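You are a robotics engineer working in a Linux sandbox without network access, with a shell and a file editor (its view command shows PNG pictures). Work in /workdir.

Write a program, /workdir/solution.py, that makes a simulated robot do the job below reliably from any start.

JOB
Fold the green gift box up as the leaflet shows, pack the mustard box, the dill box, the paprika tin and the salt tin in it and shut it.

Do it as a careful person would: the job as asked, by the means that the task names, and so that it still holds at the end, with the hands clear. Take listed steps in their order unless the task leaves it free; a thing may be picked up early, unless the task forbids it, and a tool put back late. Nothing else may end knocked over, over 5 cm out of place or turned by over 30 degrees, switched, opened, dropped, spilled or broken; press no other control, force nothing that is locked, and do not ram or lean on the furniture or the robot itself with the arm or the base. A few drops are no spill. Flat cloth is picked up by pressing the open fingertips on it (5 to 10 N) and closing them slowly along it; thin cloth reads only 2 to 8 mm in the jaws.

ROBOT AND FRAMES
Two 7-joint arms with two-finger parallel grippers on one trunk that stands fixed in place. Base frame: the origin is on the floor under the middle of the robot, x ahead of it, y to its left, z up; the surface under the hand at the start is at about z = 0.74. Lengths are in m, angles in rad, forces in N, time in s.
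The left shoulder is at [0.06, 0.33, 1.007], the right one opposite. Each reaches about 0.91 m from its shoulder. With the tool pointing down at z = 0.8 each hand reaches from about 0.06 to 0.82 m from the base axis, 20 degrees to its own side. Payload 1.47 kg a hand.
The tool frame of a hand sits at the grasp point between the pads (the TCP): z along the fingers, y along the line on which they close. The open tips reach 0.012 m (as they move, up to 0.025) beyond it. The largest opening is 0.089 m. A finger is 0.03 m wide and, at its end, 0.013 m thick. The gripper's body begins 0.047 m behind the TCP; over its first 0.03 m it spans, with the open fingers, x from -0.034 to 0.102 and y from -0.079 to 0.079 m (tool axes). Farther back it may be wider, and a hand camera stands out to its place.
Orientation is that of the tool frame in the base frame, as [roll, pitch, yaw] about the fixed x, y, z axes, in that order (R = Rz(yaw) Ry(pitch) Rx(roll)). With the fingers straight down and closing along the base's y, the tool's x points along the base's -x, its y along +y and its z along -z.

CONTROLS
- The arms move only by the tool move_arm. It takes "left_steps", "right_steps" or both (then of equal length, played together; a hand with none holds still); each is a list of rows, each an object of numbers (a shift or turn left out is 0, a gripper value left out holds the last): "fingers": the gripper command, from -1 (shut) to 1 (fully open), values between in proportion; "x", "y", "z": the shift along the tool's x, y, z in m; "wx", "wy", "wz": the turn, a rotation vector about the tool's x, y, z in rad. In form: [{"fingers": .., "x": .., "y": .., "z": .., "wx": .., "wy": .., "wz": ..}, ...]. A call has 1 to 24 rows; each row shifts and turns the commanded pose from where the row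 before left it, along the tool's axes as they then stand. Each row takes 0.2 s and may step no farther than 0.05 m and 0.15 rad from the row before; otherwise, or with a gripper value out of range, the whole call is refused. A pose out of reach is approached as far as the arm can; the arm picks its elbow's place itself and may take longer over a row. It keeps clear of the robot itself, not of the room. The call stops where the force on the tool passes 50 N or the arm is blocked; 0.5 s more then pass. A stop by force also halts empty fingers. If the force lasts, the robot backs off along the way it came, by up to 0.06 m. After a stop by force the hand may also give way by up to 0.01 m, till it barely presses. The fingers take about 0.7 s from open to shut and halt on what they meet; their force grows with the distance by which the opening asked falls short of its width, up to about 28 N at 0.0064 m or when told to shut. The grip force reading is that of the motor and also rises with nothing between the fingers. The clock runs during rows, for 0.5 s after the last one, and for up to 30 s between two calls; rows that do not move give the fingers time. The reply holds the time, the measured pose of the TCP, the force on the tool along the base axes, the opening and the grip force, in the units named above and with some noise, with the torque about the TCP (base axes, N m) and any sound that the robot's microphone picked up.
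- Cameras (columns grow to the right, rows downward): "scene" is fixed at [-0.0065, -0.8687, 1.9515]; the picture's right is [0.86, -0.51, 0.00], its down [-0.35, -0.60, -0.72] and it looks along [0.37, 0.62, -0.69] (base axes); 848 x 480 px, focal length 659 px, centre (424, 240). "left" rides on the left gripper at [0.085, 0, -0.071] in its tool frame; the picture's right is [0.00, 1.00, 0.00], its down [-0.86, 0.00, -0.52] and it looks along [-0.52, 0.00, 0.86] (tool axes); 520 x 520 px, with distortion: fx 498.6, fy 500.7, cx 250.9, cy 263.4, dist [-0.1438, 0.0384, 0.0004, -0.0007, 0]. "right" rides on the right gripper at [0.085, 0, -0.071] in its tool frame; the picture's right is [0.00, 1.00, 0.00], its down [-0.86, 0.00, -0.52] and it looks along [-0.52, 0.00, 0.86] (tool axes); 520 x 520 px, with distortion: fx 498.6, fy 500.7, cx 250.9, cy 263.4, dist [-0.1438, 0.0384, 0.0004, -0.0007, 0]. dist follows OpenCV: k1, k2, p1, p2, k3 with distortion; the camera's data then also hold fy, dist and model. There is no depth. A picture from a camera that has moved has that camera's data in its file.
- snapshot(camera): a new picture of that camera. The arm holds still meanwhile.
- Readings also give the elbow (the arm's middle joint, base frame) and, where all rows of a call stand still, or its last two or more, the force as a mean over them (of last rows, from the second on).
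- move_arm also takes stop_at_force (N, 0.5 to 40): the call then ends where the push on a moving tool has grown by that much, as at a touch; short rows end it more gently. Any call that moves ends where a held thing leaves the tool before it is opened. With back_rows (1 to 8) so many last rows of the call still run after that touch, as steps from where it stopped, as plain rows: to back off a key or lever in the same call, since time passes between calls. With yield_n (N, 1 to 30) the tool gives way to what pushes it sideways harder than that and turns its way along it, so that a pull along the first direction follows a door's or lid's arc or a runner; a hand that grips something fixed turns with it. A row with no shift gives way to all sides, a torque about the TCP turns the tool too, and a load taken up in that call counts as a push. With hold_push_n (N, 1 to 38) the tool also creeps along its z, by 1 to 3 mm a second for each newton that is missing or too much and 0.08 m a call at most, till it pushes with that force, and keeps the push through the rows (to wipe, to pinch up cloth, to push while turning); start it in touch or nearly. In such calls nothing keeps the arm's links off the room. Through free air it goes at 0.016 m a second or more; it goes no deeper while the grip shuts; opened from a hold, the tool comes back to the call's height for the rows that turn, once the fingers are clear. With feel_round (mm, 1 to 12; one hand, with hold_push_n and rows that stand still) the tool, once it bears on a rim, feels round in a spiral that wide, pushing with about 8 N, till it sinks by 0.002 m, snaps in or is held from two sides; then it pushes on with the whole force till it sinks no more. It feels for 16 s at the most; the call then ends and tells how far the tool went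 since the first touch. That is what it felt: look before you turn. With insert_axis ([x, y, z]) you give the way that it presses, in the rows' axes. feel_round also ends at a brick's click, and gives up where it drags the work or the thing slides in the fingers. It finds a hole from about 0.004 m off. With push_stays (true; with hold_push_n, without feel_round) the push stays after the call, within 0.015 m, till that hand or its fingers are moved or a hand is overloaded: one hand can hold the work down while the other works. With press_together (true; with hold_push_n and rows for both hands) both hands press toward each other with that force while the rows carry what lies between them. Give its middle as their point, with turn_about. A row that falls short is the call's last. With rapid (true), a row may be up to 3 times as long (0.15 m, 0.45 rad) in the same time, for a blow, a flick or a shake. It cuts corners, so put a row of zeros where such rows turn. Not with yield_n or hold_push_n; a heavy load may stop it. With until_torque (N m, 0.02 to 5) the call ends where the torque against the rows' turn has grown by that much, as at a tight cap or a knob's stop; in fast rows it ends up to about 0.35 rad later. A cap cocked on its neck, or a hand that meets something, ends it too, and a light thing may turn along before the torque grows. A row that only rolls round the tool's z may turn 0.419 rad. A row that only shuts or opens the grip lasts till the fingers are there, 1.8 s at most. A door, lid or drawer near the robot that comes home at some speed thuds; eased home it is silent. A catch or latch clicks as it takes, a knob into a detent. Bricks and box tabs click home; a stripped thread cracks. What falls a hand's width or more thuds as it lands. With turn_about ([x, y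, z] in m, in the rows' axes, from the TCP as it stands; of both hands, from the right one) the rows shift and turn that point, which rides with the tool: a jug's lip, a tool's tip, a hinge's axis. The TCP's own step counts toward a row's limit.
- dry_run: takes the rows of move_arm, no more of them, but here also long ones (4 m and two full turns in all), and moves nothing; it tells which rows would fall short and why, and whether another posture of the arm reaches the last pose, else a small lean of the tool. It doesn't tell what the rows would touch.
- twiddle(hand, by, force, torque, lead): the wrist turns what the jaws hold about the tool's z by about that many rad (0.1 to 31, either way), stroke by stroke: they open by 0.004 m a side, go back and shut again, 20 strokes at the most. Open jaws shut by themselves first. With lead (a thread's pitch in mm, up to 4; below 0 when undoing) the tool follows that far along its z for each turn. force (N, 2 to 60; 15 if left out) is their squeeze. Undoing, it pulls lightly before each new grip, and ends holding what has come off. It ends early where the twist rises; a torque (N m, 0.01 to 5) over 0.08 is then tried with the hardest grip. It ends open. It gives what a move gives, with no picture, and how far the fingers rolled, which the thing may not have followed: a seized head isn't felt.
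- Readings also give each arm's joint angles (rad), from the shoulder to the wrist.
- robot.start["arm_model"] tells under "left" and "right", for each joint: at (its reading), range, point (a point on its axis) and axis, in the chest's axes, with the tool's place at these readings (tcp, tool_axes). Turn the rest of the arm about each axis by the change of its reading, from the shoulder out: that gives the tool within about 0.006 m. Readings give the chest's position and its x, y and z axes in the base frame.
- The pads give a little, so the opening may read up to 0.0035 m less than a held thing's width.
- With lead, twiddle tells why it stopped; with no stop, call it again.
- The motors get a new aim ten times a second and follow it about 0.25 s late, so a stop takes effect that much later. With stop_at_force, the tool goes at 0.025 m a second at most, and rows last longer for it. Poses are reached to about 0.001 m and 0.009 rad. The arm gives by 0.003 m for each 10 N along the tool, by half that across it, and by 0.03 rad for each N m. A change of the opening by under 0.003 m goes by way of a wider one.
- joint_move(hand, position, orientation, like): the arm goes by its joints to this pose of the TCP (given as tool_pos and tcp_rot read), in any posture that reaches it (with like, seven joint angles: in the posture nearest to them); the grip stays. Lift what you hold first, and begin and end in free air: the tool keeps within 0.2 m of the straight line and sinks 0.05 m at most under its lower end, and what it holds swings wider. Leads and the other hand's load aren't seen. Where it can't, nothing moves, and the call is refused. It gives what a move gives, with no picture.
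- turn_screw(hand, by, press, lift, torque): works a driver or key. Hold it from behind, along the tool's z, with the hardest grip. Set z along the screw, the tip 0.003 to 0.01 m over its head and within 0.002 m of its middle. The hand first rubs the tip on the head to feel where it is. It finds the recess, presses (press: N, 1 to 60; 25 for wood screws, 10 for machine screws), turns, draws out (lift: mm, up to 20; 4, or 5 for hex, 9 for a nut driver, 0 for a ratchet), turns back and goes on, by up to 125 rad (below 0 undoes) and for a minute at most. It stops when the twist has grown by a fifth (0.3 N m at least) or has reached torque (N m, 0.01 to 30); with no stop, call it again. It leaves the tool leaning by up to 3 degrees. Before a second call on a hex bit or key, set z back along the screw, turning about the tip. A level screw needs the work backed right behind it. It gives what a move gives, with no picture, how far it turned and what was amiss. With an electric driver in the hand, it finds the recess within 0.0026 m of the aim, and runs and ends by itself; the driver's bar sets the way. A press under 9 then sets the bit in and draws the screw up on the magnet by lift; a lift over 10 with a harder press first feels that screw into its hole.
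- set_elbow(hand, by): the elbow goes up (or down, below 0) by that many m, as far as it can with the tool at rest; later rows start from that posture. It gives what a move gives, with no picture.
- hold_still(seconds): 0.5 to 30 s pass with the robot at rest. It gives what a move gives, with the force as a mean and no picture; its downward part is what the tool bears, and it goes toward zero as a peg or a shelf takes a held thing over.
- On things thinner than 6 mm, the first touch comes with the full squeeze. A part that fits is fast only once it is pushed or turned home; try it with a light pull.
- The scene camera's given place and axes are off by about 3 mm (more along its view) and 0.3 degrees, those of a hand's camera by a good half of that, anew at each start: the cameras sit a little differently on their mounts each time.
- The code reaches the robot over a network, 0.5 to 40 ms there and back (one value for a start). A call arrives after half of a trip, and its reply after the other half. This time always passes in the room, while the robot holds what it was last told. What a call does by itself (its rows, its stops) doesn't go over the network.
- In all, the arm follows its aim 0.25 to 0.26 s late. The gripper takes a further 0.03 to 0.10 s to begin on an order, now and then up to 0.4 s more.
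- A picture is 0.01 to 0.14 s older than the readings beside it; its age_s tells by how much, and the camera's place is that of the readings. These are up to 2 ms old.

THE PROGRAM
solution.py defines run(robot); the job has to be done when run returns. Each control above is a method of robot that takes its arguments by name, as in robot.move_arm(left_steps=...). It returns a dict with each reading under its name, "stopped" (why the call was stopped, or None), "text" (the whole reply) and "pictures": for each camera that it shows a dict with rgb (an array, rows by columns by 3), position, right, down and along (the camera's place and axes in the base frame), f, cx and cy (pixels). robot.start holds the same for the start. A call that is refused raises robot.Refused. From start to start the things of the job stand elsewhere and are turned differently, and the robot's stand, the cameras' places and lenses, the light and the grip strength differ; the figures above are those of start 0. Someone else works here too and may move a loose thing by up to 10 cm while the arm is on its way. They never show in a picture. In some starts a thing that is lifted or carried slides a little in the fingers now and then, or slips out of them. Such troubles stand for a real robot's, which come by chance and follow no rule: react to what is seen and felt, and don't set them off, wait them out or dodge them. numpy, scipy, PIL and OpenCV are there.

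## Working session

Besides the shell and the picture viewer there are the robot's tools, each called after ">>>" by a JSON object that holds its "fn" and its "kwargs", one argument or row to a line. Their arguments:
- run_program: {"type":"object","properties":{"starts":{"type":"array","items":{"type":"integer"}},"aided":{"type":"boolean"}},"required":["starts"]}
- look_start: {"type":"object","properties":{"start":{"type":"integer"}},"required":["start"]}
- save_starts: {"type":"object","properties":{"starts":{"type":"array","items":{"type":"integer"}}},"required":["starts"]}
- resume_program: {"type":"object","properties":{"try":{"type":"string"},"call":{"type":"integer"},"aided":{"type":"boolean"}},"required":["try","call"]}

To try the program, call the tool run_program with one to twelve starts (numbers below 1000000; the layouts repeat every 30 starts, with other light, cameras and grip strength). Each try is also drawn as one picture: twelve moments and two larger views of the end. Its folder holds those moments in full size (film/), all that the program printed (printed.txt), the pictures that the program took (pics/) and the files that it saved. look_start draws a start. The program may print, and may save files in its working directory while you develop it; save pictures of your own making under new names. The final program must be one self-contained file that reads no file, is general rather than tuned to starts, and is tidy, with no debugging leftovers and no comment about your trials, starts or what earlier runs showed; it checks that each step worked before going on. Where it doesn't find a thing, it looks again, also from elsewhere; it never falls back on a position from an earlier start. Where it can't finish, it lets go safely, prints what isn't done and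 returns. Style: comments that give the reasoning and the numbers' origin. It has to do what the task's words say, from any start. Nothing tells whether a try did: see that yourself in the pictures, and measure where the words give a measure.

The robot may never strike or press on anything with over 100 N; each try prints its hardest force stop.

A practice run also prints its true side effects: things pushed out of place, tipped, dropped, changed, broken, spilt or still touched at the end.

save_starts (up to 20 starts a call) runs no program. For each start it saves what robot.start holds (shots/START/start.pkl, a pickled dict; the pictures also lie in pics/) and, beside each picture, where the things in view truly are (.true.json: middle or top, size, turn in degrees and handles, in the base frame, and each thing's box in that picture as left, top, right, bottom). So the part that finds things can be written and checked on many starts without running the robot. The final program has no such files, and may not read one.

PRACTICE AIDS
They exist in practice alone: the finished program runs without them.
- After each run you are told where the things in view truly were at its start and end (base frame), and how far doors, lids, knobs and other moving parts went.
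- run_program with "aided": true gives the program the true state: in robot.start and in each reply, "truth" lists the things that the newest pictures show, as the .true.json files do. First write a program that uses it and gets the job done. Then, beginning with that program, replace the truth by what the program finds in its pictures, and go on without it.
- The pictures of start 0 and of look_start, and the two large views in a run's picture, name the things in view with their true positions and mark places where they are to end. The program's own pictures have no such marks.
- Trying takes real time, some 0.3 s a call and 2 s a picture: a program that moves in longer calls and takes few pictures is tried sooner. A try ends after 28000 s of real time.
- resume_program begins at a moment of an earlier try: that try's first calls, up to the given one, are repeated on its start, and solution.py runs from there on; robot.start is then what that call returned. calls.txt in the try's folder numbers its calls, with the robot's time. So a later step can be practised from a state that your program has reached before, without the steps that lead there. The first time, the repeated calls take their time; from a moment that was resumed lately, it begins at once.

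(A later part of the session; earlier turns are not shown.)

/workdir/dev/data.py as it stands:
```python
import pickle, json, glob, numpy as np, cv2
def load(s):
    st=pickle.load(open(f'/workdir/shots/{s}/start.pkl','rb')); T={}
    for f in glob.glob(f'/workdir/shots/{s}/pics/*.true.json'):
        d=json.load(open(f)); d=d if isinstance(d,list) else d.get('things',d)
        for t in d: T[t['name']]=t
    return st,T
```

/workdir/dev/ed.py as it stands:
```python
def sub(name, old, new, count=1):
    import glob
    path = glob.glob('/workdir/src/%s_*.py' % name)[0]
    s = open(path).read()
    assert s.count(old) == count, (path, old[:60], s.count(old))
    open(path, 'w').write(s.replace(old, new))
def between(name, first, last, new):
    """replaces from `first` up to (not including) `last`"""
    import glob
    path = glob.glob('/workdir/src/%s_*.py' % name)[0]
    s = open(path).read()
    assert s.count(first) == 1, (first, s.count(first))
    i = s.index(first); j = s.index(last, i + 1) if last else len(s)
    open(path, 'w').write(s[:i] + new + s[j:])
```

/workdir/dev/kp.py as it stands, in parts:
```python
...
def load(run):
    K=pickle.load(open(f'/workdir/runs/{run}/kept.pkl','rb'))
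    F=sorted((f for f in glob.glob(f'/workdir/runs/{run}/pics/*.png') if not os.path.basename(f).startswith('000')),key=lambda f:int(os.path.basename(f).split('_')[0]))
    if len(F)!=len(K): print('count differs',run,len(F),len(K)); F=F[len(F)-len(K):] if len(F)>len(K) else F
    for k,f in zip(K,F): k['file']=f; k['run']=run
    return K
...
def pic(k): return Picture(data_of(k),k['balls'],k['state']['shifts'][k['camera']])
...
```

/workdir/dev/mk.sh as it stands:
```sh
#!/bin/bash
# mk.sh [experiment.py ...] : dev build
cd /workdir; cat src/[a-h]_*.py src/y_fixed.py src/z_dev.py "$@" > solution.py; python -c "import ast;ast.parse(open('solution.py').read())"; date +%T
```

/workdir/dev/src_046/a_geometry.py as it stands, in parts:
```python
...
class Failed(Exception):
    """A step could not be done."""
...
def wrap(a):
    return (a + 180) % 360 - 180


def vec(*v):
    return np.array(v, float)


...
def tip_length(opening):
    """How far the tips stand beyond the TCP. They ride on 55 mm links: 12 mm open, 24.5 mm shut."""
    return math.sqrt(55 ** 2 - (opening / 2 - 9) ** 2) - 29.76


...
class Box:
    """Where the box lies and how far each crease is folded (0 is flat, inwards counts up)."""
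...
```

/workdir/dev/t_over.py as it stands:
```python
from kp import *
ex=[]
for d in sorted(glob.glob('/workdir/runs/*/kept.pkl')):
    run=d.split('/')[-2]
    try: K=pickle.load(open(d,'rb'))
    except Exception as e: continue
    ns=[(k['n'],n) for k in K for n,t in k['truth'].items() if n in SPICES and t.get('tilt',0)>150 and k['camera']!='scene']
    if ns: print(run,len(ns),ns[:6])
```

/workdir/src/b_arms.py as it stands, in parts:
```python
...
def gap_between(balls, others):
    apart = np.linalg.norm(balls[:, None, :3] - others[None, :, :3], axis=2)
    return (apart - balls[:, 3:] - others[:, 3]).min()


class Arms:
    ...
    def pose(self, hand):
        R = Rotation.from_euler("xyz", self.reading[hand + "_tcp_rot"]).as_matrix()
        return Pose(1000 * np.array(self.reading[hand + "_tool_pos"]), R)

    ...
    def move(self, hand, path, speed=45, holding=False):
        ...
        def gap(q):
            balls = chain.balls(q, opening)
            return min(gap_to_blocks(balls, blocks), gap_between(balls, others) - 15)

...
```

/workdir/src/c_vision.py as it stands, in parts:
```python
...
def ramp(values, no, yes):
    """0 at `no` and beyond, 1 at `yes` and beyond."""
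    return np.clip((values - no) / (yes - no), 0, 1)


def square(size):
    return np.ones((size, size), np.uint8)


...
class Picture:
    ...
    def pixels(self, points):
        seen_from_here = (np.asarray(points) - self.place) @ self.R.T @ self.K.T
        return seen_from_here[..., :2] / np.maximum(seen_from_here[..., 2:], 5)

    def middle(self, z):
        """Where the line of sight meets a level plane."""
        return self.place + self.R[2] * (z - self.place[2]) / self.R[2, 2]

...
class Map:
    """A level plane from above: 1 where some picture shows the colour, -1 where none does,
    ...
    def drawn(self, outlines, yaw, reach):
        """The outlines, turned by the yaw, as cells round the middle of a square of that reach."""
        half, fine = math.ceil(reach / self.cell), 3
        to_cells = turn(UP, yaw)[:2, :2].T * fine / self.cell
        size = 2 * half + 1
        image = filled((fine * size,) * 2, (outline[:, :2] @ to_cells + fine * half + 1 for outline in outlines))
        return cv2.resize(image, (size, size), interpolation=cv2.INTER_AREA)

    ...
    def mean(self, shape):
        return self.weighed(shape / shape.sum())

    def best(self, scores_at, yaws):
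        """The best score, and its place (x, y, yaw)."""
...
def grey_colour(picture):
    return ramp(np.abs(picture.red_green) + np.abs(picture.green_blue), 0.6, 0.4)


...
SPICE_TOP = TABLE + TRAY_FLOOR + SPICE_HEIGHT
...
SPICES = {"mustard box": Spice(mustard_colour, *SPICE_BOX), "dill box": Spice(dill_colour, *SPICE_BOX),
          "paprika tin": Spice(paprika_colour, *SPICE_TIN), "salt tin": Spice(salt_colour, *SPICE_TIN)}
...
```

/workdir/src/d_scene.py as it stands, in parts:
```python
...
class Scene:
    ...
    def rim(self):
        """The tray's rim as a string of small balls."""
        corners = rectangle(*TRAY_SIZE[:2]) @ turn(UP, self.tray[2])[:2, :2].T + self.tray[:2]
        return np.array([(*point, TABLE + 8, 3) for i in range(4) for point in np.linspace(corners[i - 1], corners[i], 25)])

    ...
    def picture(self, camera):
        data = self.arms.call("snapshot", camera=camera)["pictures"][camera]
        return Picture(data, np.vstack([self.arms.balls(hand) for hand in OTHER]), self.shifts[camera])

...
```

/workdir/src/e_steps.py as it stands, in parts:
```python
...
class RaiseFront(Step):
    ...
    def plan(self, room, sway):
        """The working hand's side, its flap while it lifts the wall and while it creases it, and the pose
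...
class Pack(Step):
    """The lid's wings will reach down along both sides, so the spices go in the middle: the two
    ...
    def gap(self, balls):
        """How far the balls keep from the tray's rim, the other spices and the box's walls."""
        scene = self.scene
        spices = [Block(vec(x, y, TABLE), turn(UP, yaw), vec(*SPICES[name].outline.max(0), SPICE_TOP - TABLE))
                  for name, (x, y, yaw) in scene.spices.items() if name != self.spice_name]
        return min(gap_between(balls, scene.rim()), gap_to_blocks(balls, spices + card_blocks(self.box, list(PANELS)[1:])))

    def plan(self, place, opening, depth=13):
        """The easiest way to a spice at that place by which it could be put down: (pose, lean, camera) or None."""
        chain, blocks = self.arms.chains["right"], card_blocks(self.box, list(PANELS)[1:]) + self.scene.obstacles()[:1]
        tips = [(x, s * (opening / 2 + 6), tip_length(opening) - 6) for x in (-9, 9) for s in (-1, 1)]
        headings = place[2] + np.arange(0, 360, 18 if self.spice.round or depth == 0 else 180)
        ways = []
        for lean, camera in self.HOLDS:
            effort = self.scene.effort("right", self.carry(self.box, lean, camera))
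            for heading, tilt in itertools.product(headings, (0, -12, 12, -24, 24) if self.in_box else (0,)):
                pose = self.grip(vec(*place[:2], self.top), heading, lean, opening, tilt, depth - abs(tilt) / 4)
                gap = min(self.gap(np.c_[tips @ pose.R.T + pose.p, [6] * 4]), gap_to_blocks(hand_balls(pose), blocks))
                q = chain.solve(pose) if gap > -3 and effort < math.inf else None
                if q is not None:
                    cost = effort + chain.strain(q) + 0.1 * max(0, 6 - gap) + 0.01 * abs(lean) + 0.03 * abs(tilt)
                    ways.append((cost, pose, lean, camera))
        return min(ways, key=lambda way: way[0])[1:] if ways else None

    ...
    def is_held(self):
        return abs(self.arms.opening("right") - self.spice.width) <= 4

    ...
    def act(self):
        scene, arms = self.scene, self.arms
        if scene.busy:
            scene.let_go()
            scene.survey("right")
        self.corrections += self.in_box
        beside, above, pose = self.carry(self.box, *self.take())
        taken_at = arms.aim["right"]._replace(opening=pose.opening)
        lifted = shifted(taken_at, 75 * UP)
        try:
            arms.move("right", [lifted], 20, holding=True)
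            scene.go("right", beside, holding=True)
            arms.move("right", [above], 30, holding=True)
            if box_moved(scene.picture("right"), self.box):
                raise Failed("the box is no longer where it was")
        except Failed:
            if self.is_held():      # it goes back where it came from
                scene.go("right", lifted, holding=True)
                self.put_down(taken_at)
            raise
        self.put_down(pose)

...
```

```bash
cd /workdir/dev; sed -i 's/    ns=\[/    if not K or not isinstance(K[0],dict): continue\n    ns=[/' t_over.py; OMP_NUM_THREADS=1 python t_over.py; sed -n 1,200p ../src/z_dev.py
```

```text
034_start3 15 [(381, 'salt tin'), (385, 'salt tin'), (389, 'salt tin'), (393, 'salt tin'), (394, 'salt tin'), (398, 'salt tin')]
042_start15 25 [(314, 'salt tin'), (316, 'salt tin'), (318, 'salt tin'), (320, 'salt tin'), (322, 'salt tin'), (325, 'salt tin')]
049_start15 63 [(330, 'salt tin'), (337, 'salt tin'), (339, 'salt tin'), (341, 'salt tin'), (344, 'salt tin'), (351, 'salt tin')]


import os, time, sys, pickle
np.set_printoptions(precision=1, suppress=True, linewidth=170)
START = int(os.getcwd().split('start')[-1]) if 'start' in os.getcwd() else -1
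SUBSTITUTE = False
def log(*a):
    with open('log.txt', 'a') as f: f.write(' '.join(map(str, a)) + '\n')
NAMES = {'front wall': 'front', 'back wall': 'back', 'lid': 'lid', 'tuck flap': 'tuck'}
for s_, n_ in ((-1, 'left'), (1, 'right')):
    for a_, b_ in (('front ear', 'front ear'), ('back ear', 'back ear'), ('lid wing', 'wing'), ('outer wall', 'outer'), ('wall top', 'strip'), ('inner wall', 'inner')):
        NAMES[n_ + ' ' + a_] = (b_, s_)
SHORT = {v: ''.join(w[0] for w in k.split()) for k, v in NAMES.items()}
TRUE_NAME = {v: k for k, v in NAMES.items()}
I_ = lambda v: ','.join('%d' % round(float(x)) for x in v)
class Spy:
    """passes calls on, collects truth"""
    def __init__(s, robot):
        s.r = robot; s.start = dict(robot.start); s.Refused = robot.Refused; s.truth = {}; s.n = 0; s.seen = {}; s.lines = set(); s.kept = []
        for k, v in FIXED.items(): s.start.setdefault(k, v)
        s.take(robot.start); s.scene = None; s.places = {}
    def take(s, r):
        s.fresh = []
        for t in r.get('truth', []):
            n = t['name'].replace('green gift box ', ''); s.truth[n] = t; s.fresh.append(n)
        for line in r.get('text', '').split('\n'):
            if not re.match(r'(t|chest \w+|(left|right)_(tool_pos|tcp_rot|ft_force|wrist_torque|opening|gripper_force|joint angles|elbow|mean force)):', line) and line.strip():
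                key = re.sub(r'[-\d.]+', '', line)
                if key not in s.lines or 'heard' in line or 'reach' in line:
                    s.lines.add(key); log('   TEXT', line[:160])
        if r.get('stopped') and 'as was asked' not in r['stopped']: log('   STOP', r['stopped'][:100])
        return r
    def changes(s):
        T = s.truth; out = []
        for n in T:
            if 'now' in T[n] and n in NAMES and abs(T[n]['now'] - s.seen.get(n, 0)) >= 0.9:
                s.seen[n] = T[n]['now']; out.append('%s=%.0f' % (SHORT[NAMES[n]], s.seen[n]))
            if n in SPICES and 'centre' in T[n]:
                p = 1000 * np.array(T[n]['centre'])
                if np.abs(p - s.places.setdefault(n, p)).max() > 2.5:
                    s.places[n] = p; out.append('%s@%s/%.0f' % (n[0], I_(s.scene.box.from_base(p)), T[n].get('tilt', 0)))
        return ' '.join(out)
    def true_place(s):
        b = s.truth.get('green gift box')
        return None if not b else vec(1000 * b['centre'][0], 1000 * b['centre'][1], b['yaw'])
    def off(s, B):
        p = s.true_place()
        return '' if p is None or B is None else 'box ' + I_([*B.from_base([*p[:2], TABLE])[:2], wrap(p[2] - B.yaw), s.truth['green gift box'].get('tilt', 0)])
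    def __getattr__(s, name):
        def f(**kw):
            s.n += 1
            try: r = s.take(getattr(s.r, name)(**kw))
            except s.Refused as e:
                s.n -= 1; log('FAILED refused', name, str(e)[:200]); raise
            if name == 'joint_move' and np.abs(np.array(r[kw['hand'] + '_joint angles']) - kw['like']).max() > 0.3: log('FAILED posture', r[kw['hand'] + '_joint angles'], np.round(kw['like'], 2).tolist())
            chain, fr = [], sys._getframe(1)
            while fr:
                chain.append(fr); fr = fr.f_back
            names = [c.f_code.co_name for c in chain]
            via = [n for n in names if n not in ('call', 'send', 'f', 'survey_', 'carry_out', 'carry_out_', 'run', 'run_', 'done_', 'act_', '<module>')][:3]
            line = next((c.f_lineno for c in chain if c.f_code.co_name in ('act', 'slide_box')), 0)
            B = s.scene.box if s.scene and s.scene.box else Box(0, 0, 0)
            if name == 'snapshot':
                log('%d snap %s %s' % (s.n, kw['camera'], '<'.join(via[1:])), s.changes())
            else:
                h = kw['hand'] if 'hand' in kw else 'left' if 'left_steps' in kw else 'right' if 'right_steps' in kw else s.hand
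                s.hand = h
                R = Rotation.from_euler('xyz', r[h + '_tcp_rot']).as_matrix(); o = 1000 * r[h + '_opening']
                tip = 1000 * np.array(r[h + '_tool_pos']) + R[:, 2] * tip_length(min(o, 89))
                log('%d t%.0f %s:%d %s' % (s.n, r['t'], '<'.join(via[:2]), line, h[0]), I_(B.from_base(tip)), 'F', I_(np.array(r[h + '_ft_force']) @ B.R), 'o%.0f' % o,
                    'H%.0f' % r[OTHER[h] + '_ft_force'][2], s.off(B), s.changes())
                with open('elbows.txt', 'a') as f_: f_.write(repr((s.n, s.step, '<'.join(via[:2]), h, *([list(map(float, r[g + k])) for k in ('_elbow', '_joint angles', '_tool_pos', '_tcp_rot')] for g in (h, OTHER[h])))) + '\n')
            return r
        return f
    hand = "left"; step = None
def state_of(scene):
    B = scene.box
    return dict(box=B and (B.x, B.y, B.yaw, dict(B.folds)), edge=scene.edge, tray=scene.tray, spices=dict(scene.spices), shifts=dict(scene.shifts), busy=set(scene.busy))
_init, _picture, _survey, _carry_out, _run, _find_blank, _find_tray, _best_place = Scene.__init__, Scene.picture, Scene.survey, carry_out, run, Scene.find_blank, Scene.find_tray, best_place
def init_(s, robot):
    _init(s, robot); robot.scene = s
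Scene.__init__ = init_
def picture_(s, camera):
    spy = s.arms.robot; p = _picture(s, camera); names = []; fr = sys._getframe(1)
    while fr: names.append(fr.f_code.co_name); fr = fr.f_back
    spy.kept.append(dict(n=spy.n, camera=camera, balls=np.vstack([s.arms.balls(h) for h in OTHER]), state=state_of(s), truth=dict(spy.truth), fresh=list(spy.fresh), via=names[:6], step=getattr(spy, 'step', None)))
    pickle.dump(spy.kept, open('kept.pkl', 'wb'))
    return p
Scene.picture = picture_
def survey_(s, hand, creases=(), *a, **k):
    spy = s.arms.robot; t = time.process_time(); before = s.box; failure = None
    try: p = _survey(s, hand, creases, *a, **k)
    except Failed as e:
        if not (SUBSTITUTE and spy.truth): raise
        failure = e; p = s.picture(hand)
    spy.kept[-1]['creases'] = list(creases); spy.kept[-1]['result'] = state_of(s)['box']
    if s.box.folds.get('back', 0) > 60: creases = list(dict.fromkeys([*creases, 'lid']))
    true = {c: spy.truth[TRUE_NAME[c]]['now'] for c in creases if TRUE_NAME[c] in spy.fresh}
    log('SURVEY', I_([s.box.x, s.box.y, s.box.yaw]), spy.off(s.box), ' '.join('%s=%.0f(%s)' % (SHORT[c], s.box.folds.get(c, 0), '%.0f' % true[c] if c in true else '?') for c in creases), 'cpu%.1f' % (time.process_time() - t))
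    if spy.truth:
        place = spy.true_place(); wrong = {c: a for c, a in true.items() if abs(a - s.box.folds.get(c, 0)) > 15}
        if failure or wrong or np.linalg.norm(place[:2] - (s.box.x, s.box.y)) > 6:
            log('VISION-ERR', failure, wrong)
            if SUBSTITUTE: s.box = before.at(place[0], place[1], before.yaw + wrap(place[2] - before.yaw)).folded(true)
    return p
Scene.survey = survey_
def find_blank_(s):
    _find_blank(s); log('BLANK', I_([s.box.x, s.box.y, s.box.yaw]), s.arms.robot.off(s.box), 'edge', s.edge, s.shifts['left'], s.shifts['right'], 'cpu%.0f' % time.process_time())
Scene.find_blank = find_blank_
def find_tray_(s):
    _find_tray(s); T = s.arms.robot.truth
    log('TRAY', s.tray, *(n[0] + ' ' + (I_(p[:2] - 1000 * np.array(T[n]['centre'][:2])) if n in T else I_(p)) for n, p in s.spices.items()), 'cpu%.0f' % time.process_time())
Scene.find_tray = find_tray_
def best_place(scene, steps):
    t = time.process_time(); b = _best_place(scene, steps); log('PLACE', I_([b.x, b.y, b.yaw]), 'cpu%.1f' % (time.process_time() - t)); return b
def carry_out(scene, steps):
    spy = scene.arms.robot; spy.step = steps[0].name
    log('STEP', steps[0].name, 'call', spy.n, 'cpu%.0f' % time.process_time())
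    spy.__dict__.setdefault('states', {})[spy.n] = dict(state_of(scene), left=len(steps), holding=dict(scene.arms.holding)); pickle.dump(spy.states, open('states.pkl', 'wb'))
    return _carry_out(scene, steps)
def failed_init(s, m):
    Exception.__init__(s, m)
    if 'come out' not in m: log('FAILED', m)
Failed.__init__ = failed_init
def run(robot):
    spy = Spy(robot)
    try: (experiment if 'experiment' in globals() else _run)(spy)
    finally: log('END cpu%.0f' % time.process_time())
_pdone0 = Pack.done
def pdone0_(s):
    r = _pdone0(s); T = s.arms.robot.truth.get(s.spice_name); p = s.arms.robot.true_place()
    if T and p is not None:
        q = s.box.at(*p).from_base(1000 * np.array(T['centre']))
        if not r or np.abs(q - s.slot - (0, 2, -9)).max() > 5: log('PACKED', s.spice_name, r, s.in_box, I_([*q, wrap(T.get('yaw', 0) - s.box.yaw - 90), T.get('tilt', 0)]))
    elif not r: log('PACKED', s.spice_name, r, s.in_box)
    return r
Pack.done = pdone0_
```

```bash
cd /workdir/dev; cat > t_over.py <<'EOF'
from kp import *
def metal(picture):
    darker = ramp(cv2.dilate(picture.light, square(81)) - picture.light, 0.1, 0.25)
    return grey_colour(picture) * (1 + darker) / 2
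def score(picture, colour, top, near, reach, mode):
    spice=SPICES['salt tin']
    view = Map([picture], colour, top, near[:2], (reach + 45,) * 2, 1.5)
    def scores_at(yaw):
        face, wider = (view.drawn([scale * spice.outline], yaw, 55) for scale in (1, 1.35))
        if mode==0: return view.mean(face) - view.mean(wider - face)
        ring=wider-face
        half=np.tri(len(ring),dtype=np.float32); 
        quarters=[np.rot90(half*half[::-1],k) for k in range(4)]
        return np.min([view.mean(face*q)-view.mean(ring*q) for q in quarters],axis=0)
    return view.best(scores_at,[0])
for run in ('034_start3','042_start15','049_start15','049_start26','049_start28','046_start19','046_start13','046_start4'):
    K=load(run); pos=[];neg=[]
    ks=[k for k in K if k['camera']!='scene' and any(v in k['via'] for v in ('find_spices','take','find_tray'))][:16]
    for k in ks:
        P=pic(k); T=k['truth'].get('salt tin'); row=[]
        for colour,mode in ((grey_colour,0),(metal,0),(metal,1)):
            s,p=score(P,colour,SPICE_TOP,P.middle(SPICE_TOP),230,mode)
            hit=T and T.get('tilt',0)>150 and np.linalg.norm(1000*np.array(T['centre'][:2])-p[:2])<8
            near=[n[0] for n in SPICES if n in k['truth'] and np.linalg.norm(1000*np.array(k['truth'][n]['centre'][:2])-p[:2])<25]
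            row.append('%.2f%s'%(s,'*' if hit else ''.join(near)))
        px=T and P.pixels(1000*np.array(T['centre']))
        vis=T and T.get('tilt',0)>150 and (px>30).all() and (px<490).all()
        (pos if vis else neg).append('/'.join(row))
    print(run,'POS',*pos); print('     NEG',*neg)
EOF
OMP_NUM_THREADS=1 python t_over.py
```

```text
034_start3 POS
     NEG 0.97/0.97/0.63 0.95/0.94/0.62 0.99/0.85/0.60 0.90/0.62/0.42 0.77/0.49/0.48 0.82/0.57/0.39 0.75/0.59/0.36s
042_start15 POS 0.78/0.78/0.62 1.56*/1.46*/0.95* 1.80*/1.40*/1.10* 0.80/0.80/0.66 1.54*/1.37*/0.90s
     NEG 1.03/0.90/0.56 1.02/0.92/0.63 0.80/0.76/0.71 0.98/0.67/0.56 0.82d/0.79/0.57d 0.87d/0.66d/0.61d 0.84/0.60/0.40 0.68/0.55/0.33 0.84/0.63/0.41 0.70/0.70/0.45 0.82/0.64/0.42
049_start15 POS 0.83/0.68/0.39 0.87/0.72/0.38 0.84/0.69/0.49 0.84/0.69/0.40
     NEG 1.02/0.88/0.61 1.02/0.92/0.60 0.92/0.95/0.92 0.99/0.67/0.56 0.84/0.59/0.42 0.91d/0.80/0.68 0.84/0.80/0.40 0.81/0.58/0.15 0.91d/0.80/0.60d 0.98/0.54/0.23p 0.70/0.63/0.41 0.82/0.63/0.37
049_start26 POS
     NEG 1.03/0.67/0.60 1.02/0.72/0.62 0.99/0.59/0.53 0.76/0.80/0.72 0.92/0.73/0.36 0.68/0.57/0.46
049_start28 POS
     NEG 1.05/0.94/0.68 1.00/0.98/0.72 0.91/0.70/0.49 0.80/0.70/0.63 0.85/0.45/0.41 0.83/0.64/0.32s
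046_start19 POS
     NEG 1.00/0.85/0.54 0.99/0.82/0.57 0.93/0.54/0.42 0.74m/0.55/0.32m 0.76m/0.48m/0.32m 0.83/0.69/0.62 0.80/0.57/0.50 0.66/0.60/0.55 0.72m/0.53/0.38m 0.83/0.78/0.34 0.71/0.65/0.39
046_start13 POS
     NEG 0.96/0.66/0.58 1.04/0.75/0.57 1.03/0.69/0.61 0.86/0.64/0.39s 0.82/0.62/0.48 0.68/0.58/0.39 0.83/0.59/0.31
046_start4 POS
     NEG 0.99/0.97/0.70 0.99/0.98/0.72 0.89/0.62/0.43 0.81/0.73/0.61 0.67/0.59/0.44 0.76/0.63/0.29
```

```bash
cd /workdir/dev; python - <<'EOF'
from ed import *
sub('e', '''        return min(gap_between(balls, scene.rim()), gap_to_blocks''', '''        rim = scene.rim() + (0, 0, 9, 2)        # as high as the fingertips are thick, for they only just reach below it
        return min(gap_between(balls, rim), gap_to_blocks''')
sub('e', '''        tips = [(x, s * (opening / 2 + 6), tip_length(opening) - 6) for x in (-9, 9) for s in (-1, 1)]
''', '''        # The tips need room both open and shut, or they would take a rim or a wall along with the spice.
        tips = [(x, s * (span / 2 + 6), tip_length(span) - 6)
                for span in (opening, min(opening, self.spice.width)) for x in (-9, 9) for s in (-1, 1)]
''')
sub('e', '''np.c_[tips @ pose.R.T + pose.p, [6] * 4]''', '''np.c_[tips @ pose.R.T + pose.p, [6] * 8]''')
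sub('e', '''            arms.move("right", [lifted], 20, holding=True)
            scene.go''', '''            arms.move("right", [lifted], 20, holding=True)
            if not self.is_held():
                raise Failed(f"the {self.spice_name} has slipped out of the fingers")
            scene.go''')
EOF
cat > t_rim.py <<'EOF'
from kp import *
import fake
from data import load as dload
for run in ('049_start15','049_start26','049_start28'):
    K=load(run); k=next(k for k in K if 'take' in k['via']); st=k['state']
    start,_=dload(int(run.split('start')[1]))
    sc=Scene(type('R',(),{'start':start})()); sc.box=Box(*st['box']); sc.edge=st['edge']; sc.tray=st['tray']
    sp={n:vec(*(1000*np.array(k['truth'][n]['centre'][:2])),k['truth'][n]['yaw']) for n in SPICES}
    for n,side in zip(SPICES,(-1,1,1,-1)):
        sc.spices=dict(sp); p=Pack(sc,n,side); t=time.time(); w=p.plan(sp[n],p.spice.width+18)
        g=None
        if w:
            o=p.spice.width+18; tips=np.array([(x,s*(o/2+6),tip_length(o)-6) for x in (-9,9) for s in (-1,1)]); g=p.gap(np.c_[tips@w[0].R.T+w[0].p,[6]*4])
        print(run,n,w and w[1:],g,'%.1fs'%(time.time()-t)); del sp[n]
    if run.endswith('15'):
        k=next(k for k in K if k['n']==322); pl=vec(*(1000*np.array(k['truth']['paprika tin']['centre'][:2])),0); sc.spices={}
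        p=Pack(sc,'paprika tin',1); w=p.plan(pl,64); print('beside rim',w and wrap(np.degrees(np.arctan2(w[0].R[1,1],w[0].R[0,1]))-sc.tray[2]))
        p=Pack(sc,'dill box',1); pl[2]=sc.tray[2]; print(p.plan(pl,60))
EOF
OMP_NUM_THREADS=1 python t_rim.py
```

```text
049_start15 mustard box (18, 1) 0.7868759781623869 0.1s
049_start15 dill box (18, 1) 1.278175286170569 0.1s
049_start15 paprika tin (0, -1) 8.032456258669018 0.5s
049_start15 salt tin (0, -1) 9.989370480784387 0.7s
beside rim 174.0
None
049_start26 mustard box (18, 1) 1.0043781618143601 0.1s
049_start26 dill box (0, -1) 0.6699927344028502 0.1s
049_start26 paprika tin (0, -1) 12.800241974358514 0.6s
049_start26 salt tin (-12, -1) 11.671077608472292 0.6s
049_start28 mustard box (18, 1) -0.33258317424925643 0.1s
049_start28 dill box (0, -1) -1.435821771270609 0.1s
049_start28 paprika tin (18, 1) 22.791289725011694 0.7s
049_start28 salt tin (18, 1) 8.14999677167664 0.7s
```

```bash
cd /workdir/dev; python - <<'EOF'
from ed import *
sub('e', '''        rim = scene.rim() + (0, 0, 9, 2)        # as high as the fingertips are thick, for they only just reach below it
        return min(gap_between(balls, rim), gap_to_blocks''', '''        return min(gap_between(balls, scene.rim()), gap_to_blocks''')
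sub('e', '''        # The tips need room both open and shut, or they would take a rim or a wall along with the spice.
        tips = [(x, s * (span / 2 + 6), tip_length(span) - 6)
                for span in (opening, min(opening, self.spice.width)) for x in (-9, 9) for s in (-1, 1)]
''', '''        # Balls for the open tips, and for the room through which they shut: a rim there would be taken along.
        across = ((opening / 2 + 6, 6, 6), (min(opening, self.spice.width) / 2 + 4, 0, 9))
        tips = np.array([(x, s * y, tip_length(opening) - back, r) for y, back, r in across for x in (-9, 9) for s in (-1, 1)])
''')
sub('e', '''np.c_[tips @ pose.R.T + pose.p, [6] * 8]''', '''np.c_[tips[:, :3] @ pose.R.T + pose.p, tips[:, 3]]''')
EOF
OMP_NUM_THREADS=1 python t_rim.py
```

```text
049_start15 mustard box (18, 1) 7.145237861689441 0.2s
049_start15 dill box (18, 1) 7.507327119914912 0.1s
049_start15 paprika tin (0, -1) 6.443807929289163 0.8s
049_start15 salt tin (0, -1) 7.848826172746367 1.0s
beside rim 174.0
None
049_start26 mustard box (18, 1) 6.551375406555216 0.1s
049_start26 dill box (0, -1) 6.24279191257407 0.1s
049_start26 paprika tin (0, -1) 9.164689396463782 0.7s
049_start26 salt tin (-12, -1) 9.764813801569314 0.8s
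049_start28 mustard box (18, 1) 6.347053203148111 0.1s
049_start28 dill box (0, -1) 4.697718060316449 0.1s
049_start28 paprika tin (-12, -1) 8.454638306753086 0.8s
049_start28 salt tin (18, 1) 13.25031856985549 0.8s
```

```bash
cd /workdir; cp -r src dev/src_050; dev/mk.sh; SMOKE=1 OMP_NUM_THREADS=1 timeout 500 python dev/plan.py 7 2>&1 | tail -1
```

```text
01:14:51
7 t745 cpu17 no(575,325,-86)(6, 70) l a25>-40 c1 H(62,35) az-0 l32 c1[1s] LiftBa-1@95,180,-0[1s] FoldEa-1@95,320,-75[1s] FoldEa+1@75,280,-90[1s] Pack+1@95,200,-90[0s] m18[0s] d-12[0s] p0[1s] s18[0s] shut55 
```

>>> {"fn": "run_program", "kwargs": {
  "starts": [120,121,122,123,124,125,126,127,128,129,130,131],
  "aided": true
}}

```text
start 120: the program ran to its end; ended at 821 s after 438 calls; force stops 0; side effects: none; picture: runs/050_start120/film.png
truly, at the start (base frame, m): green gift box middle [0.528, 0.245, 0.741], turned -97.0 degrees; mustard box middle [0.737, -0.185, 0.753], turned -148.0 degrees; green gift box inside top [0.532, 0.244, 0.743], turned -97.0 degrees; dill box middle [0.595, -0.175, 0.753], turned -148.0 degrees; paprika tin middle [0.631, -0.242, 0.753], turned -157.0 degrees; salt tin middle [0.7, -0.118, 0.753], turned -157.0 degrees; green gift box front wall middle [0.442, 0.256, 0.741], turned to 0.0 degrees (shut 90.0, open 0.0); green gift box right front ear middle [0.427, 0.137, 0.741], turned to -0.0 degrees (shut 90.0, open 0.0); green gift box right outer wall middle [0.511, 0.117, 0.741], turned to -0.0 degrees (shut 90.0, open 0.0); green gift box back wall middle [0.614, 0.234, 0.741], turned to -0.0 degrees (shut 90.0, open 0.0); seasoning tray middle [0.666, -0.18, 0.746], turned -151.0 degrees; green gift box right wall top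 middle [0.507, 0.083, 0.741], turned to 0.0 degrees (shut 90.0, open 0.0); green gift box left front ear middle [0.458, 0.375, 0.741], turned to -0.0 degrees (shut 90.0, open 0.0); green gift box right back ear middle [0.597, 0.115, 0.741], turned to 0.0 degrees (shut 90.0, open 0.0); green gift box left outer wall middle [0.544, 0.373, 0.741], turned to -0.0 degrees (shut 90.0, open 0.0); green gift box right inner wall middle [0.502, 0.05, 0.741], turned to 0.0 degrees (shut 90.0, open 0.0)
truly, at the end (base frame, m): green gift box middle [0.481, 0.139, 0.741], turned -91.0 degrees; green gift box left wall top middle [0.483, 0.234, 0.803], turned to 84.2 degrees (shut 90.0, open 0.0); green gift box left outer wall middle [0.483, 0.238, 0.772], turned to 89.6 degrees (shut 90.0, open 0.0); green gift box left inner wall middle [0.483, 0.23, 0.773], turned to 95.0 degrees (shut 90.0, open 0.0); green gift box left lid wing middle [0.483, 0.221, 0.779], turned to 103.0 degrees (shut 90.0, open 0.0); green gift box lid middle [0.481, 0.139, 0.801], turned to 90.4 degrees (shut 90.0, open 0.0); green gift box front wall middle [0.424, 0.141, 0.772], turned to 89.1 degrees (shut 90.0, open 0.0); green gift box tuck flap middle [0.427, 0.14, 0.772], turned to 89.2 degrees (shut 90.0, open 0.0); green gift box back wall middle [0.537, 0.138, 0.772], turned to 91.3 degrees (shut 90.0, open 0.0)
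truly, parts that move: green gift box front wall turns from 90 (shut) to 0 (open) degrees: 0 at the start, 0 to 148.9 on the way, 89.1 at the end; green gift box right front ear turns from 90 (shut) to 0 (open) degrees: -0 at the start, -36.1 to 153.2 on the way, 89.5 at the end; green gift box right outer wall turns from 90 (shut) to 0 (open) degrees: -0 at the start, -0 to 90.4 on the way, 89.6 at the end; green gift box back wall turns from 90 (shut) to 0 (open) degrees: -0 at the start, -0 to 162.1 on the way, 91.3 at the end; green gift box right wall top turns from 90 (shut) to 0 (open) degrees: 0 at the start, 0 to 99.2 on the way, 82.3 at the end; green gift box left front ear turns from 90 (shut) to 0 (open) degrees: -0 at the start, -36.1 to 155.1 on the way, 89.5 at the end; green gift box right back ear turns from 90 (shut) to 0 (open) degrees: 0 at the start, -77.7 to 152.3 on the way, 89.5 at the end; green gift box left outer wall turns from 90 (shut) to 0 (open) degrees: -0 at the start, -1.7 to 90.4 on the way, 89.6 at the end
The box is folded, packed and shut.

start 121: the program ran to its end; ended at 780 s after 426 calls; force stops 0; side effects: none; picture: runs/050_start121/film.png
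truly, at the start (base frame, m): green gift box middle [0.494, 0.258, 0.741], turned -70.0 degrees; mustard box middle [0.482, -0.303, 0.753], turned 72.0 degrees; green gift box inside top [0.498, 0.26, 0.743], turned -70.0 degrees; dill box middle [0.596, -0.218, 0.753], turned 72.0 degrees; paprika tin middle [0.525, -0.191, 0.753], turned 63.0 degrees; salt tin middle [0.553, -0.33, 0.753], turned 63.0 degrees; seasoning tray middle [0.539, -0.26, 0.746], turned 69.0 degrees; green gift box front wall middle [0.413, 0.228, 0.741], turned to 0.0 degrees (shut 90.0, open 0.0); green gift box right front ear middle [0.455, 0.116, 0.741], turned to -0.0 degrees (shut 90.0, open 0.0); green gift box right outer wall middle [0.539, 0.137, 0.741], turned to -0.0 degrees (shut 90.0, open 0.0); green gift box right wall top middle [0.551, 0.105, 0.741], turned to 0.0 degrees (shut 90.0, open 0.0); green gift box left front ear middle [0.373, 0.341, 0.741], turned to -0.0 degrees (shut 90.0, open 0.0); green gift box right inner wall middle [0.562, 0.074, 0.741], turned to 0.0 degrees (shut 90.0, open 0.0); green gift box back wall middle [0.576, 0.288, 0.741], turned to -0.0 degrees (shut 90.0, open 0.0); green gift box right back ear middle [0.616, 0.175, 0.741], turned to 0.0 degrees (shut 90.0, open 0.0); green gift box left outer wall middle [0.45, 0.379, 0.741], turned to -0.0 degrees (shut 90.0, open 0.0)
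truly, at the end (base frame, m): green gift box middle [0.483, 0.146, 0.741], turned -90.0 degrees; green gift box left wall top middle [0.484, 0.241, 0.803], turned to 83.4 degrees (shut 90.0, open 0.0); green gift box left outer wall middle [0.484, 0.245, 0.772], turned to 89.6 degrees (shut 90.0, open 0.0); green gift box left inner wall middle [0.484, 0.238, 0.773], turned to 95.9 degrees (shut 90.0, open 0.0); green gift box left lid wing middle [0.484, 0.228, 0.779], turned to 103.0 degrees (shut 90.0, open 0.0); seasoning tray middle [0.539, -0.26, 0.746], turned 69.0 degrees; green gift box lid middle [0.484, 0.146, 0.801], turned to 90.1 degrees (shut 90.0, open 0.0); green gift box tuck flap middle [0.429, 0.146, 0.773], turned to 89.5 degrees (shut 90.0, open 0.0); green gift box front wall middle [0.426, 0.146, 0.772], turned to 89.1 degrees (shut 90.0, open 0.0); green gift box back wall middle [0.539, 0.146, 0.772], turned to 91.3 degrees (shut 90.0, open 0.0)
truly, parts that move: green gift box front wall turns from 90 (shut) to 0 (open) degrees: 0 at the start, 0 to 150 on the way, 89.1 at the end; green gift box right front ear turns from 90 (shut) to 0 (open) degrees: -0 at the start, -40.6 to 154.6 on the way, 89.5 at the end; green gift box right outer wall turns from 90 (shut) to 0 (open) degrees: -0 at the start, -0 to 90.4 on the way, 89.6 at the end; green gift box right wall top turns from 90 (shut) to 0 (open) degrees: 0 at the start, -0.1 to 88.8 on the way, 79.6 at the end; green gift box left front ear turns from 90 (shut) to 0 (open) degrees: -0 at the start, -40.6 to 153.5 on the way, 89.5 at the end; green gift box right inner wall turns from 90 (shut) to 0 (open) degrees: 0 at the start, -0.1 to 110 on the way, 99.6 at the end; green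 gift box back wall turns from 90 (shut) to 0 (open) degrees: -0 at the start, -0 to 162 on the way, 91.3 at the end; green gift box right back ear turns from 90 (shut) to 0 (open) degrees: 0 at the start, -77.4 to 153.2 on the way, 89.5 at the end
The box is folded, packed and shut.

start 122: the program ran to its end; ended at 711 s after 388 calls; force stops 0; side effects: none; picture: runs/050_start122/film.png
truly, at the start (base frame, m): green gift box middle [0.598, 0.139, 0.741], turned -125.0 degrees; mustard box middle [0.549, -0.161, 0.753], turned 5.0 degrees; green gift box inside top [0.601, 0.137, 0.743], turned -125.0 degrees; dill box middle [0.672, -0.232, 0.753], turned 5.0 degrees; paprika tin middle [0.669, -0.156, 0.753], turned -4.0 degrees; salt tin middle [0.552, -0.237, 0.753], turned -4.0 degrees; green gift box right front ear middle [0.459, 0.089, 0.741], turned to -0.0 degrees (shut 90.0, open 0.0); green gift box right wall top middle [0.505, 0.005, 0.741], turned to 0.0 degrees (shut 90.0, open 0.0); green gift box right outer wall middle [0.525, 0.033, 0.741], turned to -0.0 degrees (shut 90.0, open 0.0); green gift box right inner wall middle [0.486, -0.022, 0.741], turned to 0.0 degrees (shut 90.0, open 0.0); green gift box front wall middle [0.527, 0.188, 0.741], turned to 0.0 degrees (shut 90.0, open 0.0); seasoning tray middle [0.611, -0.196, 0.746], turned 2.0 degrees; green gift box right back ear middle [0.6, -0.008, 0.741], turned to 0.0 degrees (shut 90.0, open 0.0); green gift box left front ear middle [0.596, 0.286, 0.741], turned to -0.0 degrees (shut 90.0, open 0.0); green gift box back wall middle [0.67, 0.089, 0.741], turned to -0.0 degrees (shut 90.0, open 0.0)
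truly, at the end (base frame, m): green gift box middle [0.538, 0.126, 0.741], turned -91.0 degrees; green gift box left wall top middle [0.539, 0.222, 0.803], turned to 82.8 degrees (shut 90.0, open 0.0); green gift box left outer wall middle [0.539, 0.225, 0.772], turned to 89.6 degrees (shut 90.0, open 0.0); green gift box left lid wing middle [0.539, 0.208, 0.781], turned to 103.1 degrees (shut 90.0, open 0.0); green gift box left inner wall middle [0.539, 0.218, 0.773], turned to 96.5 degrees (shut 90.0, open 0.0); green gift box tuck flap middle [0.484, 0.127, 0.777], turned to 91.5 degrees (shut 90.0, open 0.0); green gift box lid middle [0.539, 0.126, 0.803], turned to 88.1 degrees (shut 90.0, open 0.0); green gift box front wall middle [0.481, 0.127, 0.772], turned to 89.1 degrees (shut 90.0, open 0.0); seasoning tray middle [0.611, -0.196, 0.746], turned 2.0 degrees
truly, parts that move: green gift box right front ear turns from 90 (shut) to 0 (open) degrees: -0 at the start, -41.8 to 155.5 on the way, 89.5 at the end; green gift box right wall top turns from 90 (shut) to 0 (open) degrees: 0 at the start, 0 to 99.3 on the way, 83 at the end; green gift box right outer wall turns from 90 (shut) to 0 (open) degrees: -0 at the start, -0 to 90.4 on the way, 89.6 at the end; green gift box right inner wall turns from 90 (shut) to 0 (open) degrees: 0 at the start, 0 to 107.1 on the way, 96.3 at the end; green gift box front wall turns from 90 (shut) to 0 (open) degrees: 0 at the start, 0 to 150.2 on the way, 89.1 at the end; green gift box right back ear turns from 90 (shut) to 0 (open) degrees: 0 at the start, -78.8 to 151.6 on the way, 89.5 at the end; green gift box left front ear turns from 90 (shut) to 0 (open) degrees: -0 at the start, -41.8 to 152.6 on the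 way, 89.5 at the end; green gift box back wall turns from 90 (shut) to 0 (open) degrees: -0 at the start, -0 to 162.7 on the way, 91.3 at the end
The box is folded, packed and shut.

start 123: the program ran to its end; ended at 393 s after 194 calls; force stops 1, the hardest at 50 N; side effects: none; picture: runs/050_start123/film.png
truly, at the start (base frame, m): green gift box middle [0.586, 0.224, 0.741], turned -137.0 degrees; mustard box middle [0.718, -0.321, 0.753], turned -140.0 degrees; green gift box inside top [0.589, 0.221, 0.743], turned -137.0 degrees; dill box middle [0.577, -0.332, 0.753], turned -140.0 degrees; paprika tin middle [0.622, -0.393, 0.753], turned -149.0 degrees; salt tin middle [0.673, -0.26, 0.753], turned -149.0 degrees; green gift box right inner wall middle [0.444, 0.089, 0.741], turned to 0.0 degrees (shut 90.0, open 0.0); green gift box right wall top middle [0.468, 0.112, 0.741], turned to 0.0 degrees (shut 90.0, open 0.0); green gift box right outer wall middle [0.493, 0.136, 0.741], turned to -0.0 degrees (shut 90.0, open 0.0); green gift box right front ear middle [0.44, 0.204, 0.741], turned to -0.0 degrees (shut 90.0, open 0.0); green gift box right back ear middle [0.558, 0.08, 0.741], turned to 0.0 degrees (shut 90.0, open 0.0); seasoning tray middle [0.648, -0.327, 0.746], turned -143.0 degrees; green gift box right lid wing middle [0.626, 0.023, 0.741], turned to 0.0 degrees (shut 90.0, open 0.0); green gift box front wall middle [0.527, 0.287, 0.741], turned to 0.0 degrees (shut 90.0, open 0.0); green gift box back wall middle [0.646, 0.161, 0.741], turned to -0.0 degrees (shut 90.0, open 0.0); green gift box lid middle [0.705, 0.099, 0.741], turned to -0.0 degrees (shut 90.0, open 0.0)
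truly, at the end (base frame, m): green gift box middle [0.479, 0.319, 0.741], turned -90.0 degrees; mustard box middle [0.718, -0.321, 0.753], turned -140.0 degrees; green gift box inside top [0.483, 0.319, 0.743], turned -90.0 degrees; dill box middle [0.577, -0.332, 0.753], turned -140.0 degrees; paprika tin middle [0.622, -0.393, 0.753], turned -149.0 degrees; salt tin middle [0.673, -0.26, 0.753], turned -149.0 degrees; green gift box left lid wing middle [0.565, 0.429, 0.847], turned to 0.1 degrees (shut 90.0, open 0.0); green gift box left front ear middle [0.445, 0.416, 0.772], turned to 85.9 degrees (shut 90.0, open 0.0); green gift box tuck flap middle [0.613, 0.32, 0.913], turned to 0.5 degrees (shut 90.0, open 0.0); green gift box lid middle [0.565, 0.32, 0.847], turned to -38.2 degrees (shut 90.0, open 0.0); green gift box front wall middle [0.421, 0.319, 0.772], turned to 87.1 degrees (shut 90.0, open 0.0); green gift box left back ear middle [0.509, 0.416, 0.77], turned to 87.1 degrees (shut 90.0, open 0.0); green gift box left outer wall middle [0.478, 0.448, 0.742], turned to 0.1 degrees (shut 90.0, open 0.0); green gift box left wall top middle [0.478, 0.482, 0.742], turned to 0.1 degrees (shut 90.0, open 0.0); green gift box left inner wall middle [0.478, 0.516, 0.742], turned to -0.0 degrees (shut 90.0, open 0.0); green gift box back wall middle [0.534, 0.32, 0.772], turned to 92.3 degrees (shut 90.0, open 0.0)
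truly, parts that move: green gift box right inner wall turns from 90 (shut) to 0 (open) degrees: 0 at the start, 0 to 6.8 on the way, 1.4 at the end; green gift box right wall top turns from 90 (shut) to 0 (open) degrees: 0 at the start, -0.1 to 7.3 on the way, 1.3 at the end; green gift box right outer wall turns from 90 (shut) to 0 (open) degrees: -0 at the start, -0 to 88.9 on the way, 40.5 at the end; green gift box right front ear turns from 90 (shut) to 0 (open) degrees: -0 at the start, -27.9 to 153.1 on the way, 87.1 at the end; green gift box right back ear turns from 90 (shut) to 0 (open) degrees: 0 at the start, -78.6 to 153.8 on the way, 88.5 at the end; green gift box right lid wing turns from 90 (shut) to 0 (open) degrees: 0 at the start, 0 to 0.1 on the way, 0.1 at the end; green gift box front wall turns from 90 (shut) to 0 (open) degrees: 0 at the start, 0 to 146.9 on the way, 87.1 at the end; green gift box back wall turns from 90 (shut) to 0 (open) degrees: -0 at the start, -0 to 162.4 on the way, 92.3 at the end
Stopped, as no free way for the right hand to [ 502.  271. 1147.]. Not done: lift the right side wall, roll the right side wall over the ears, lift the left side wall, roll the left side wall over the ears, pack the mustard box, pack the dill box, pack the paprika tin, pack the salt tin, bend the lid's wings and tuck flap, shut the lid.

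start 124: the program ran to its end; ended at 363 s after 187 calls; force stops 0; side effects: none; picture: runs/050_start124/film.png
truly, at the start (base frame, m): green gift box middle [0.563, -0.051, 0.741], turned 47.0 degrees; mustard box middle [0.688, -0.418, 0.753], turned -125.0 degrees; green gift box inside top [0.56, -0.048, 0.743], turned 47.0 degrees; dill box middle [0.554, -0.465, 0.753], turned -125.0 degrees; paprika tin middle [0.613, -0.512, 0.753], turned -134.0 degrees; salt tin middle [0.628, -0.371, 0.753], turned -134.0 degrees; green gift box back wall middle [0.499, 0.009, 0.741], turned to -0.0 degrees (shut 90.0, open 0.0); green gift box left back ear middle [0.419, -0.081, 0.741], turned to 0.0 degrees (shut 90.0, open 0.0); green gift box lid middle [0.436, 0.066, 0.741], turned to -0.0 degrees (shut 90.0, open 0.0); green gift box left outer wall middle [0.475, -0.145, 0.741], turned to -0.0 degrees (shut 90.0, open 0.0); green gift box right back ear middle [0.581, 0.096, 0.741], turned to 0.0 degrees (shut 90.0, open 0.0); green gift box left lid wing middle [0.361, -0.014, 0.741], turned to 0.0 degrees (shut 90.0, open 0.0); green gift box front wall middle [0.627, -0.109, 0.741], turned to 0.0 degrees (shut 90.0, open 0.0); green gift box right outer wall middle [0.65, 0.044, 0.741], turned to -0.0 degrees (shut 90.0, open 0.0); green gift box left wall top middle [0.452, -0.17, 0.741], turned to 0.0 degrees (shut 90.0, open 0.0); green gift box right lid wing middle [0.51, 0.147, 0.741], turned to 0.0 degrees (shut 90.0, open 0.0)
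truly, at the end (base frame, m): green gift box middle [0.48, 0.32, 0.741], turned -90.0 degrees; mustard box middle [0.688, -0.418, 0.753], turned -125.0 degrees; green gift box inside top [0.484, 0.32, 0.743], turned -90.0 degrees; dill box middle [0.554, -0.465, 0.753], turned -125.0 degrees; paprika tin middle [0.613, -0.512, 0.753], turned -134.0 degrees; salt tin middle [0.628, -0.371, 0.753], turned -134.0 degrees; green gift box left lid wing middle [0.57, 0.43, 0.846], turned to 0.0 degrees (shut 90.0, open 0.0); green gift box left front ear middle [0.448, 0.416, 0.771], turned to 87.3 degrees (shut 90.0, open 0.0); green gift box lid middle [0.57, 0.32, 0.846], turned to -39.0 degrees (shut 90.0, open 0.0); green gift box front wall middle [0.423, 0.32, 0.772], turned to 88.9 degrees (shut 90.0, open 0.0); green gift box tuck flap middle [0.621, 0.32, 0.91], turned to 0.3 degrees (shut 90.0, open 0.0); green gift box left back ear middle [0.511, 0.417, 0.77], turned to 85.1 degrees (shut 90.0, open 0.0); green gift box left outer wall middle [0.48, 0.449, 0.742], turned to 0.1 degrees (shut 90.0, open 0.0); green gift box left wall top middle [0.48, 0.483, 0.742], turned to 0.0 degrees (shut 90.0, open 0.0); green gift box left inner wall middle [0.48, 0.516, 0.742], turned to 0.0 degrees (shut 90.0, open 0.0); green gift box back wall middle [0.536, 0.32, 0.772], turned to 90.7 degrees (shut 90.0, open 0.0)
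truly, parts that move: green gift box back wall turns from 90 (shut) to 0 (open) degrees: -0 at the start, -0 to 162.1 on the way, 90.7 at the end; green gift box left back ear turns from 90 (shut) to 0 (open) degrees: 0 at the start, -77.5 to 150 on the way, 85.1 at the end; green gift box lid turns from 90 (shut) to 0 (open) degrees: -0 at the start, -73.3 to 10.1 on the way, -39 at the end; green gift box left outer wall turns from 90 (shut) to 0 (open) degrees: -0 at the start, -1.7 to 0.4 on the way, 0.1 at the end; green gift box right back ear turns from 90 (shut) to 0 (open) degrees: 0 at the start, -77.5 to 89.5 on the way, 86.8 at the end; green gift box left lid wing turns from 90 (shut) to 0 (open) degrees: 0 at the start, 0 to 0 on the way, 0 at the end; green gift box front wall turns from 90 (shut) to 0 (open) degrees: 0 at the start, 0 to 150.9 on the way, 88.9 at the end; green gift box right outer wall turns from 90 (shut) to 0 (open) degrees: -0 at the start, -0 to 89 on the way, 40.7 at the end
Stopped, as no free way for the right hand to [ 504.  272. 1147.]. Not done: lift the right side wall, roll the right side wall over the ears, lift the left side wall, roll the left side wall over the ears, pack the mustard box, pack the dill box, pack the paprika tin, pack the salt tin, bend the lid's wings and tuck flap, shut the lid.

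start 125: the program ran to its end; ended at 720 s after 396 calls; force stops 0; side effects: none; picture: runs/050_start125/film.png
truly, at the start (base frame, m): green gift box middle [0.56, 0.092, 0.741], turned -77.0 degrees; mustard box middle [0.64, -0.435, 0.753], turned 131.0 degrees; green gift box inside top [0.564, 0.093, 0.743], turned -77.0 degrees; dill box middle [0.626, -0.294, 0.753], turned 131.0 degrees; paprika tin middle [0.566, -0.341, 0.753], turned 122.0 degrees; salt tin middle [0.7, -0.389, 0.753], turned 122.0 degrees; green gift box front wall middle [0.476, 0.072, 0.741], turned to 0.0 degrees (shut 90.0, open 0.0); green gift box left front ear middle [0.449, 0.189, 0.741], turned to -0.0 degrees (shut 90.0, open 0.0); green gift box left outer wall middle [0.53, 0.217, 0.741], turned to -0.0 degrees (shut 90.0, open 0.0); green gift box right front ear middle [0.504, -0.045, 0.741], turned to -0.0 degrees (shut 90.0, open 0.0); green gift box left wall top middle [0.523, 0.25, 0.741], turned to 0.0 degrees (shut 90.0, open 0.0); green gift box left inner wall middle [0.515, 0.283, 0.741], turned to 0.0 degrees (shut 90.0, open 0.0); green gift box back wall middle [0.645, 0.112, 0.741], turned to -0.0 degrees (shut 90.0, open 0.0); green gift box right outer wall middle [0.59, -0.034, 0.741], turned to -0.0 degrees (shut 90.0, open 0.0); seasoning tray middle [0.633, -0.365, 0.746], turned 128.0 degrees; green gift box left back ear middle [0.616, 0.228, 0.741], turned to 0.0 degrees (shut 90.0, open 0.0)
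truly, at the end (base frame, m): green gift box middle [0.526, 0.14, 0.741], turned -89.0 degrees; green gift box left wall top middle [0.525, 0.235, 0.803], turned to 83.7 degrees (shut 90.0, open 0.0); green gift box left front ear middle [0.492, 0.235, 0.772], turned to 89.5 degrees (shut 90.0, open 0.0); green gift box left outer wall middle [0.525, 0.239, 0.772], turned to 89.6 degrees (shut 90.0, open 0.0); green gift box left inner wall middle [0.525, 0.231, 0.773], turned to 95.6 degrees (shut 90.0, open 0.0); green gift box left lid wing middle [0.525, 0.222, 0.779], turned to 103.0 degrees (shut 90.0, open 0.0); seasoning tray middle [0.633, -0.365, 0.746], turned 128.0 degrees; green gift box lid middle [0.526, 0.14, 0.801], turned to 90.3 degrees (shut 90.0, open 0.0); green gift box front wall middle [0.468, 0.139, 0.772], turned to 86.7 degrees (shut 90.0, open 0.0); green gift box tuck flap middle [0.472, 0.139, 0.772], turned to 89.1 degrees (shut 90.0, open 0.0); green gift box back wall middle [0.582, 0.141, 0.772], turned to 91.3 degrees (shut 90.0, open 0.0)
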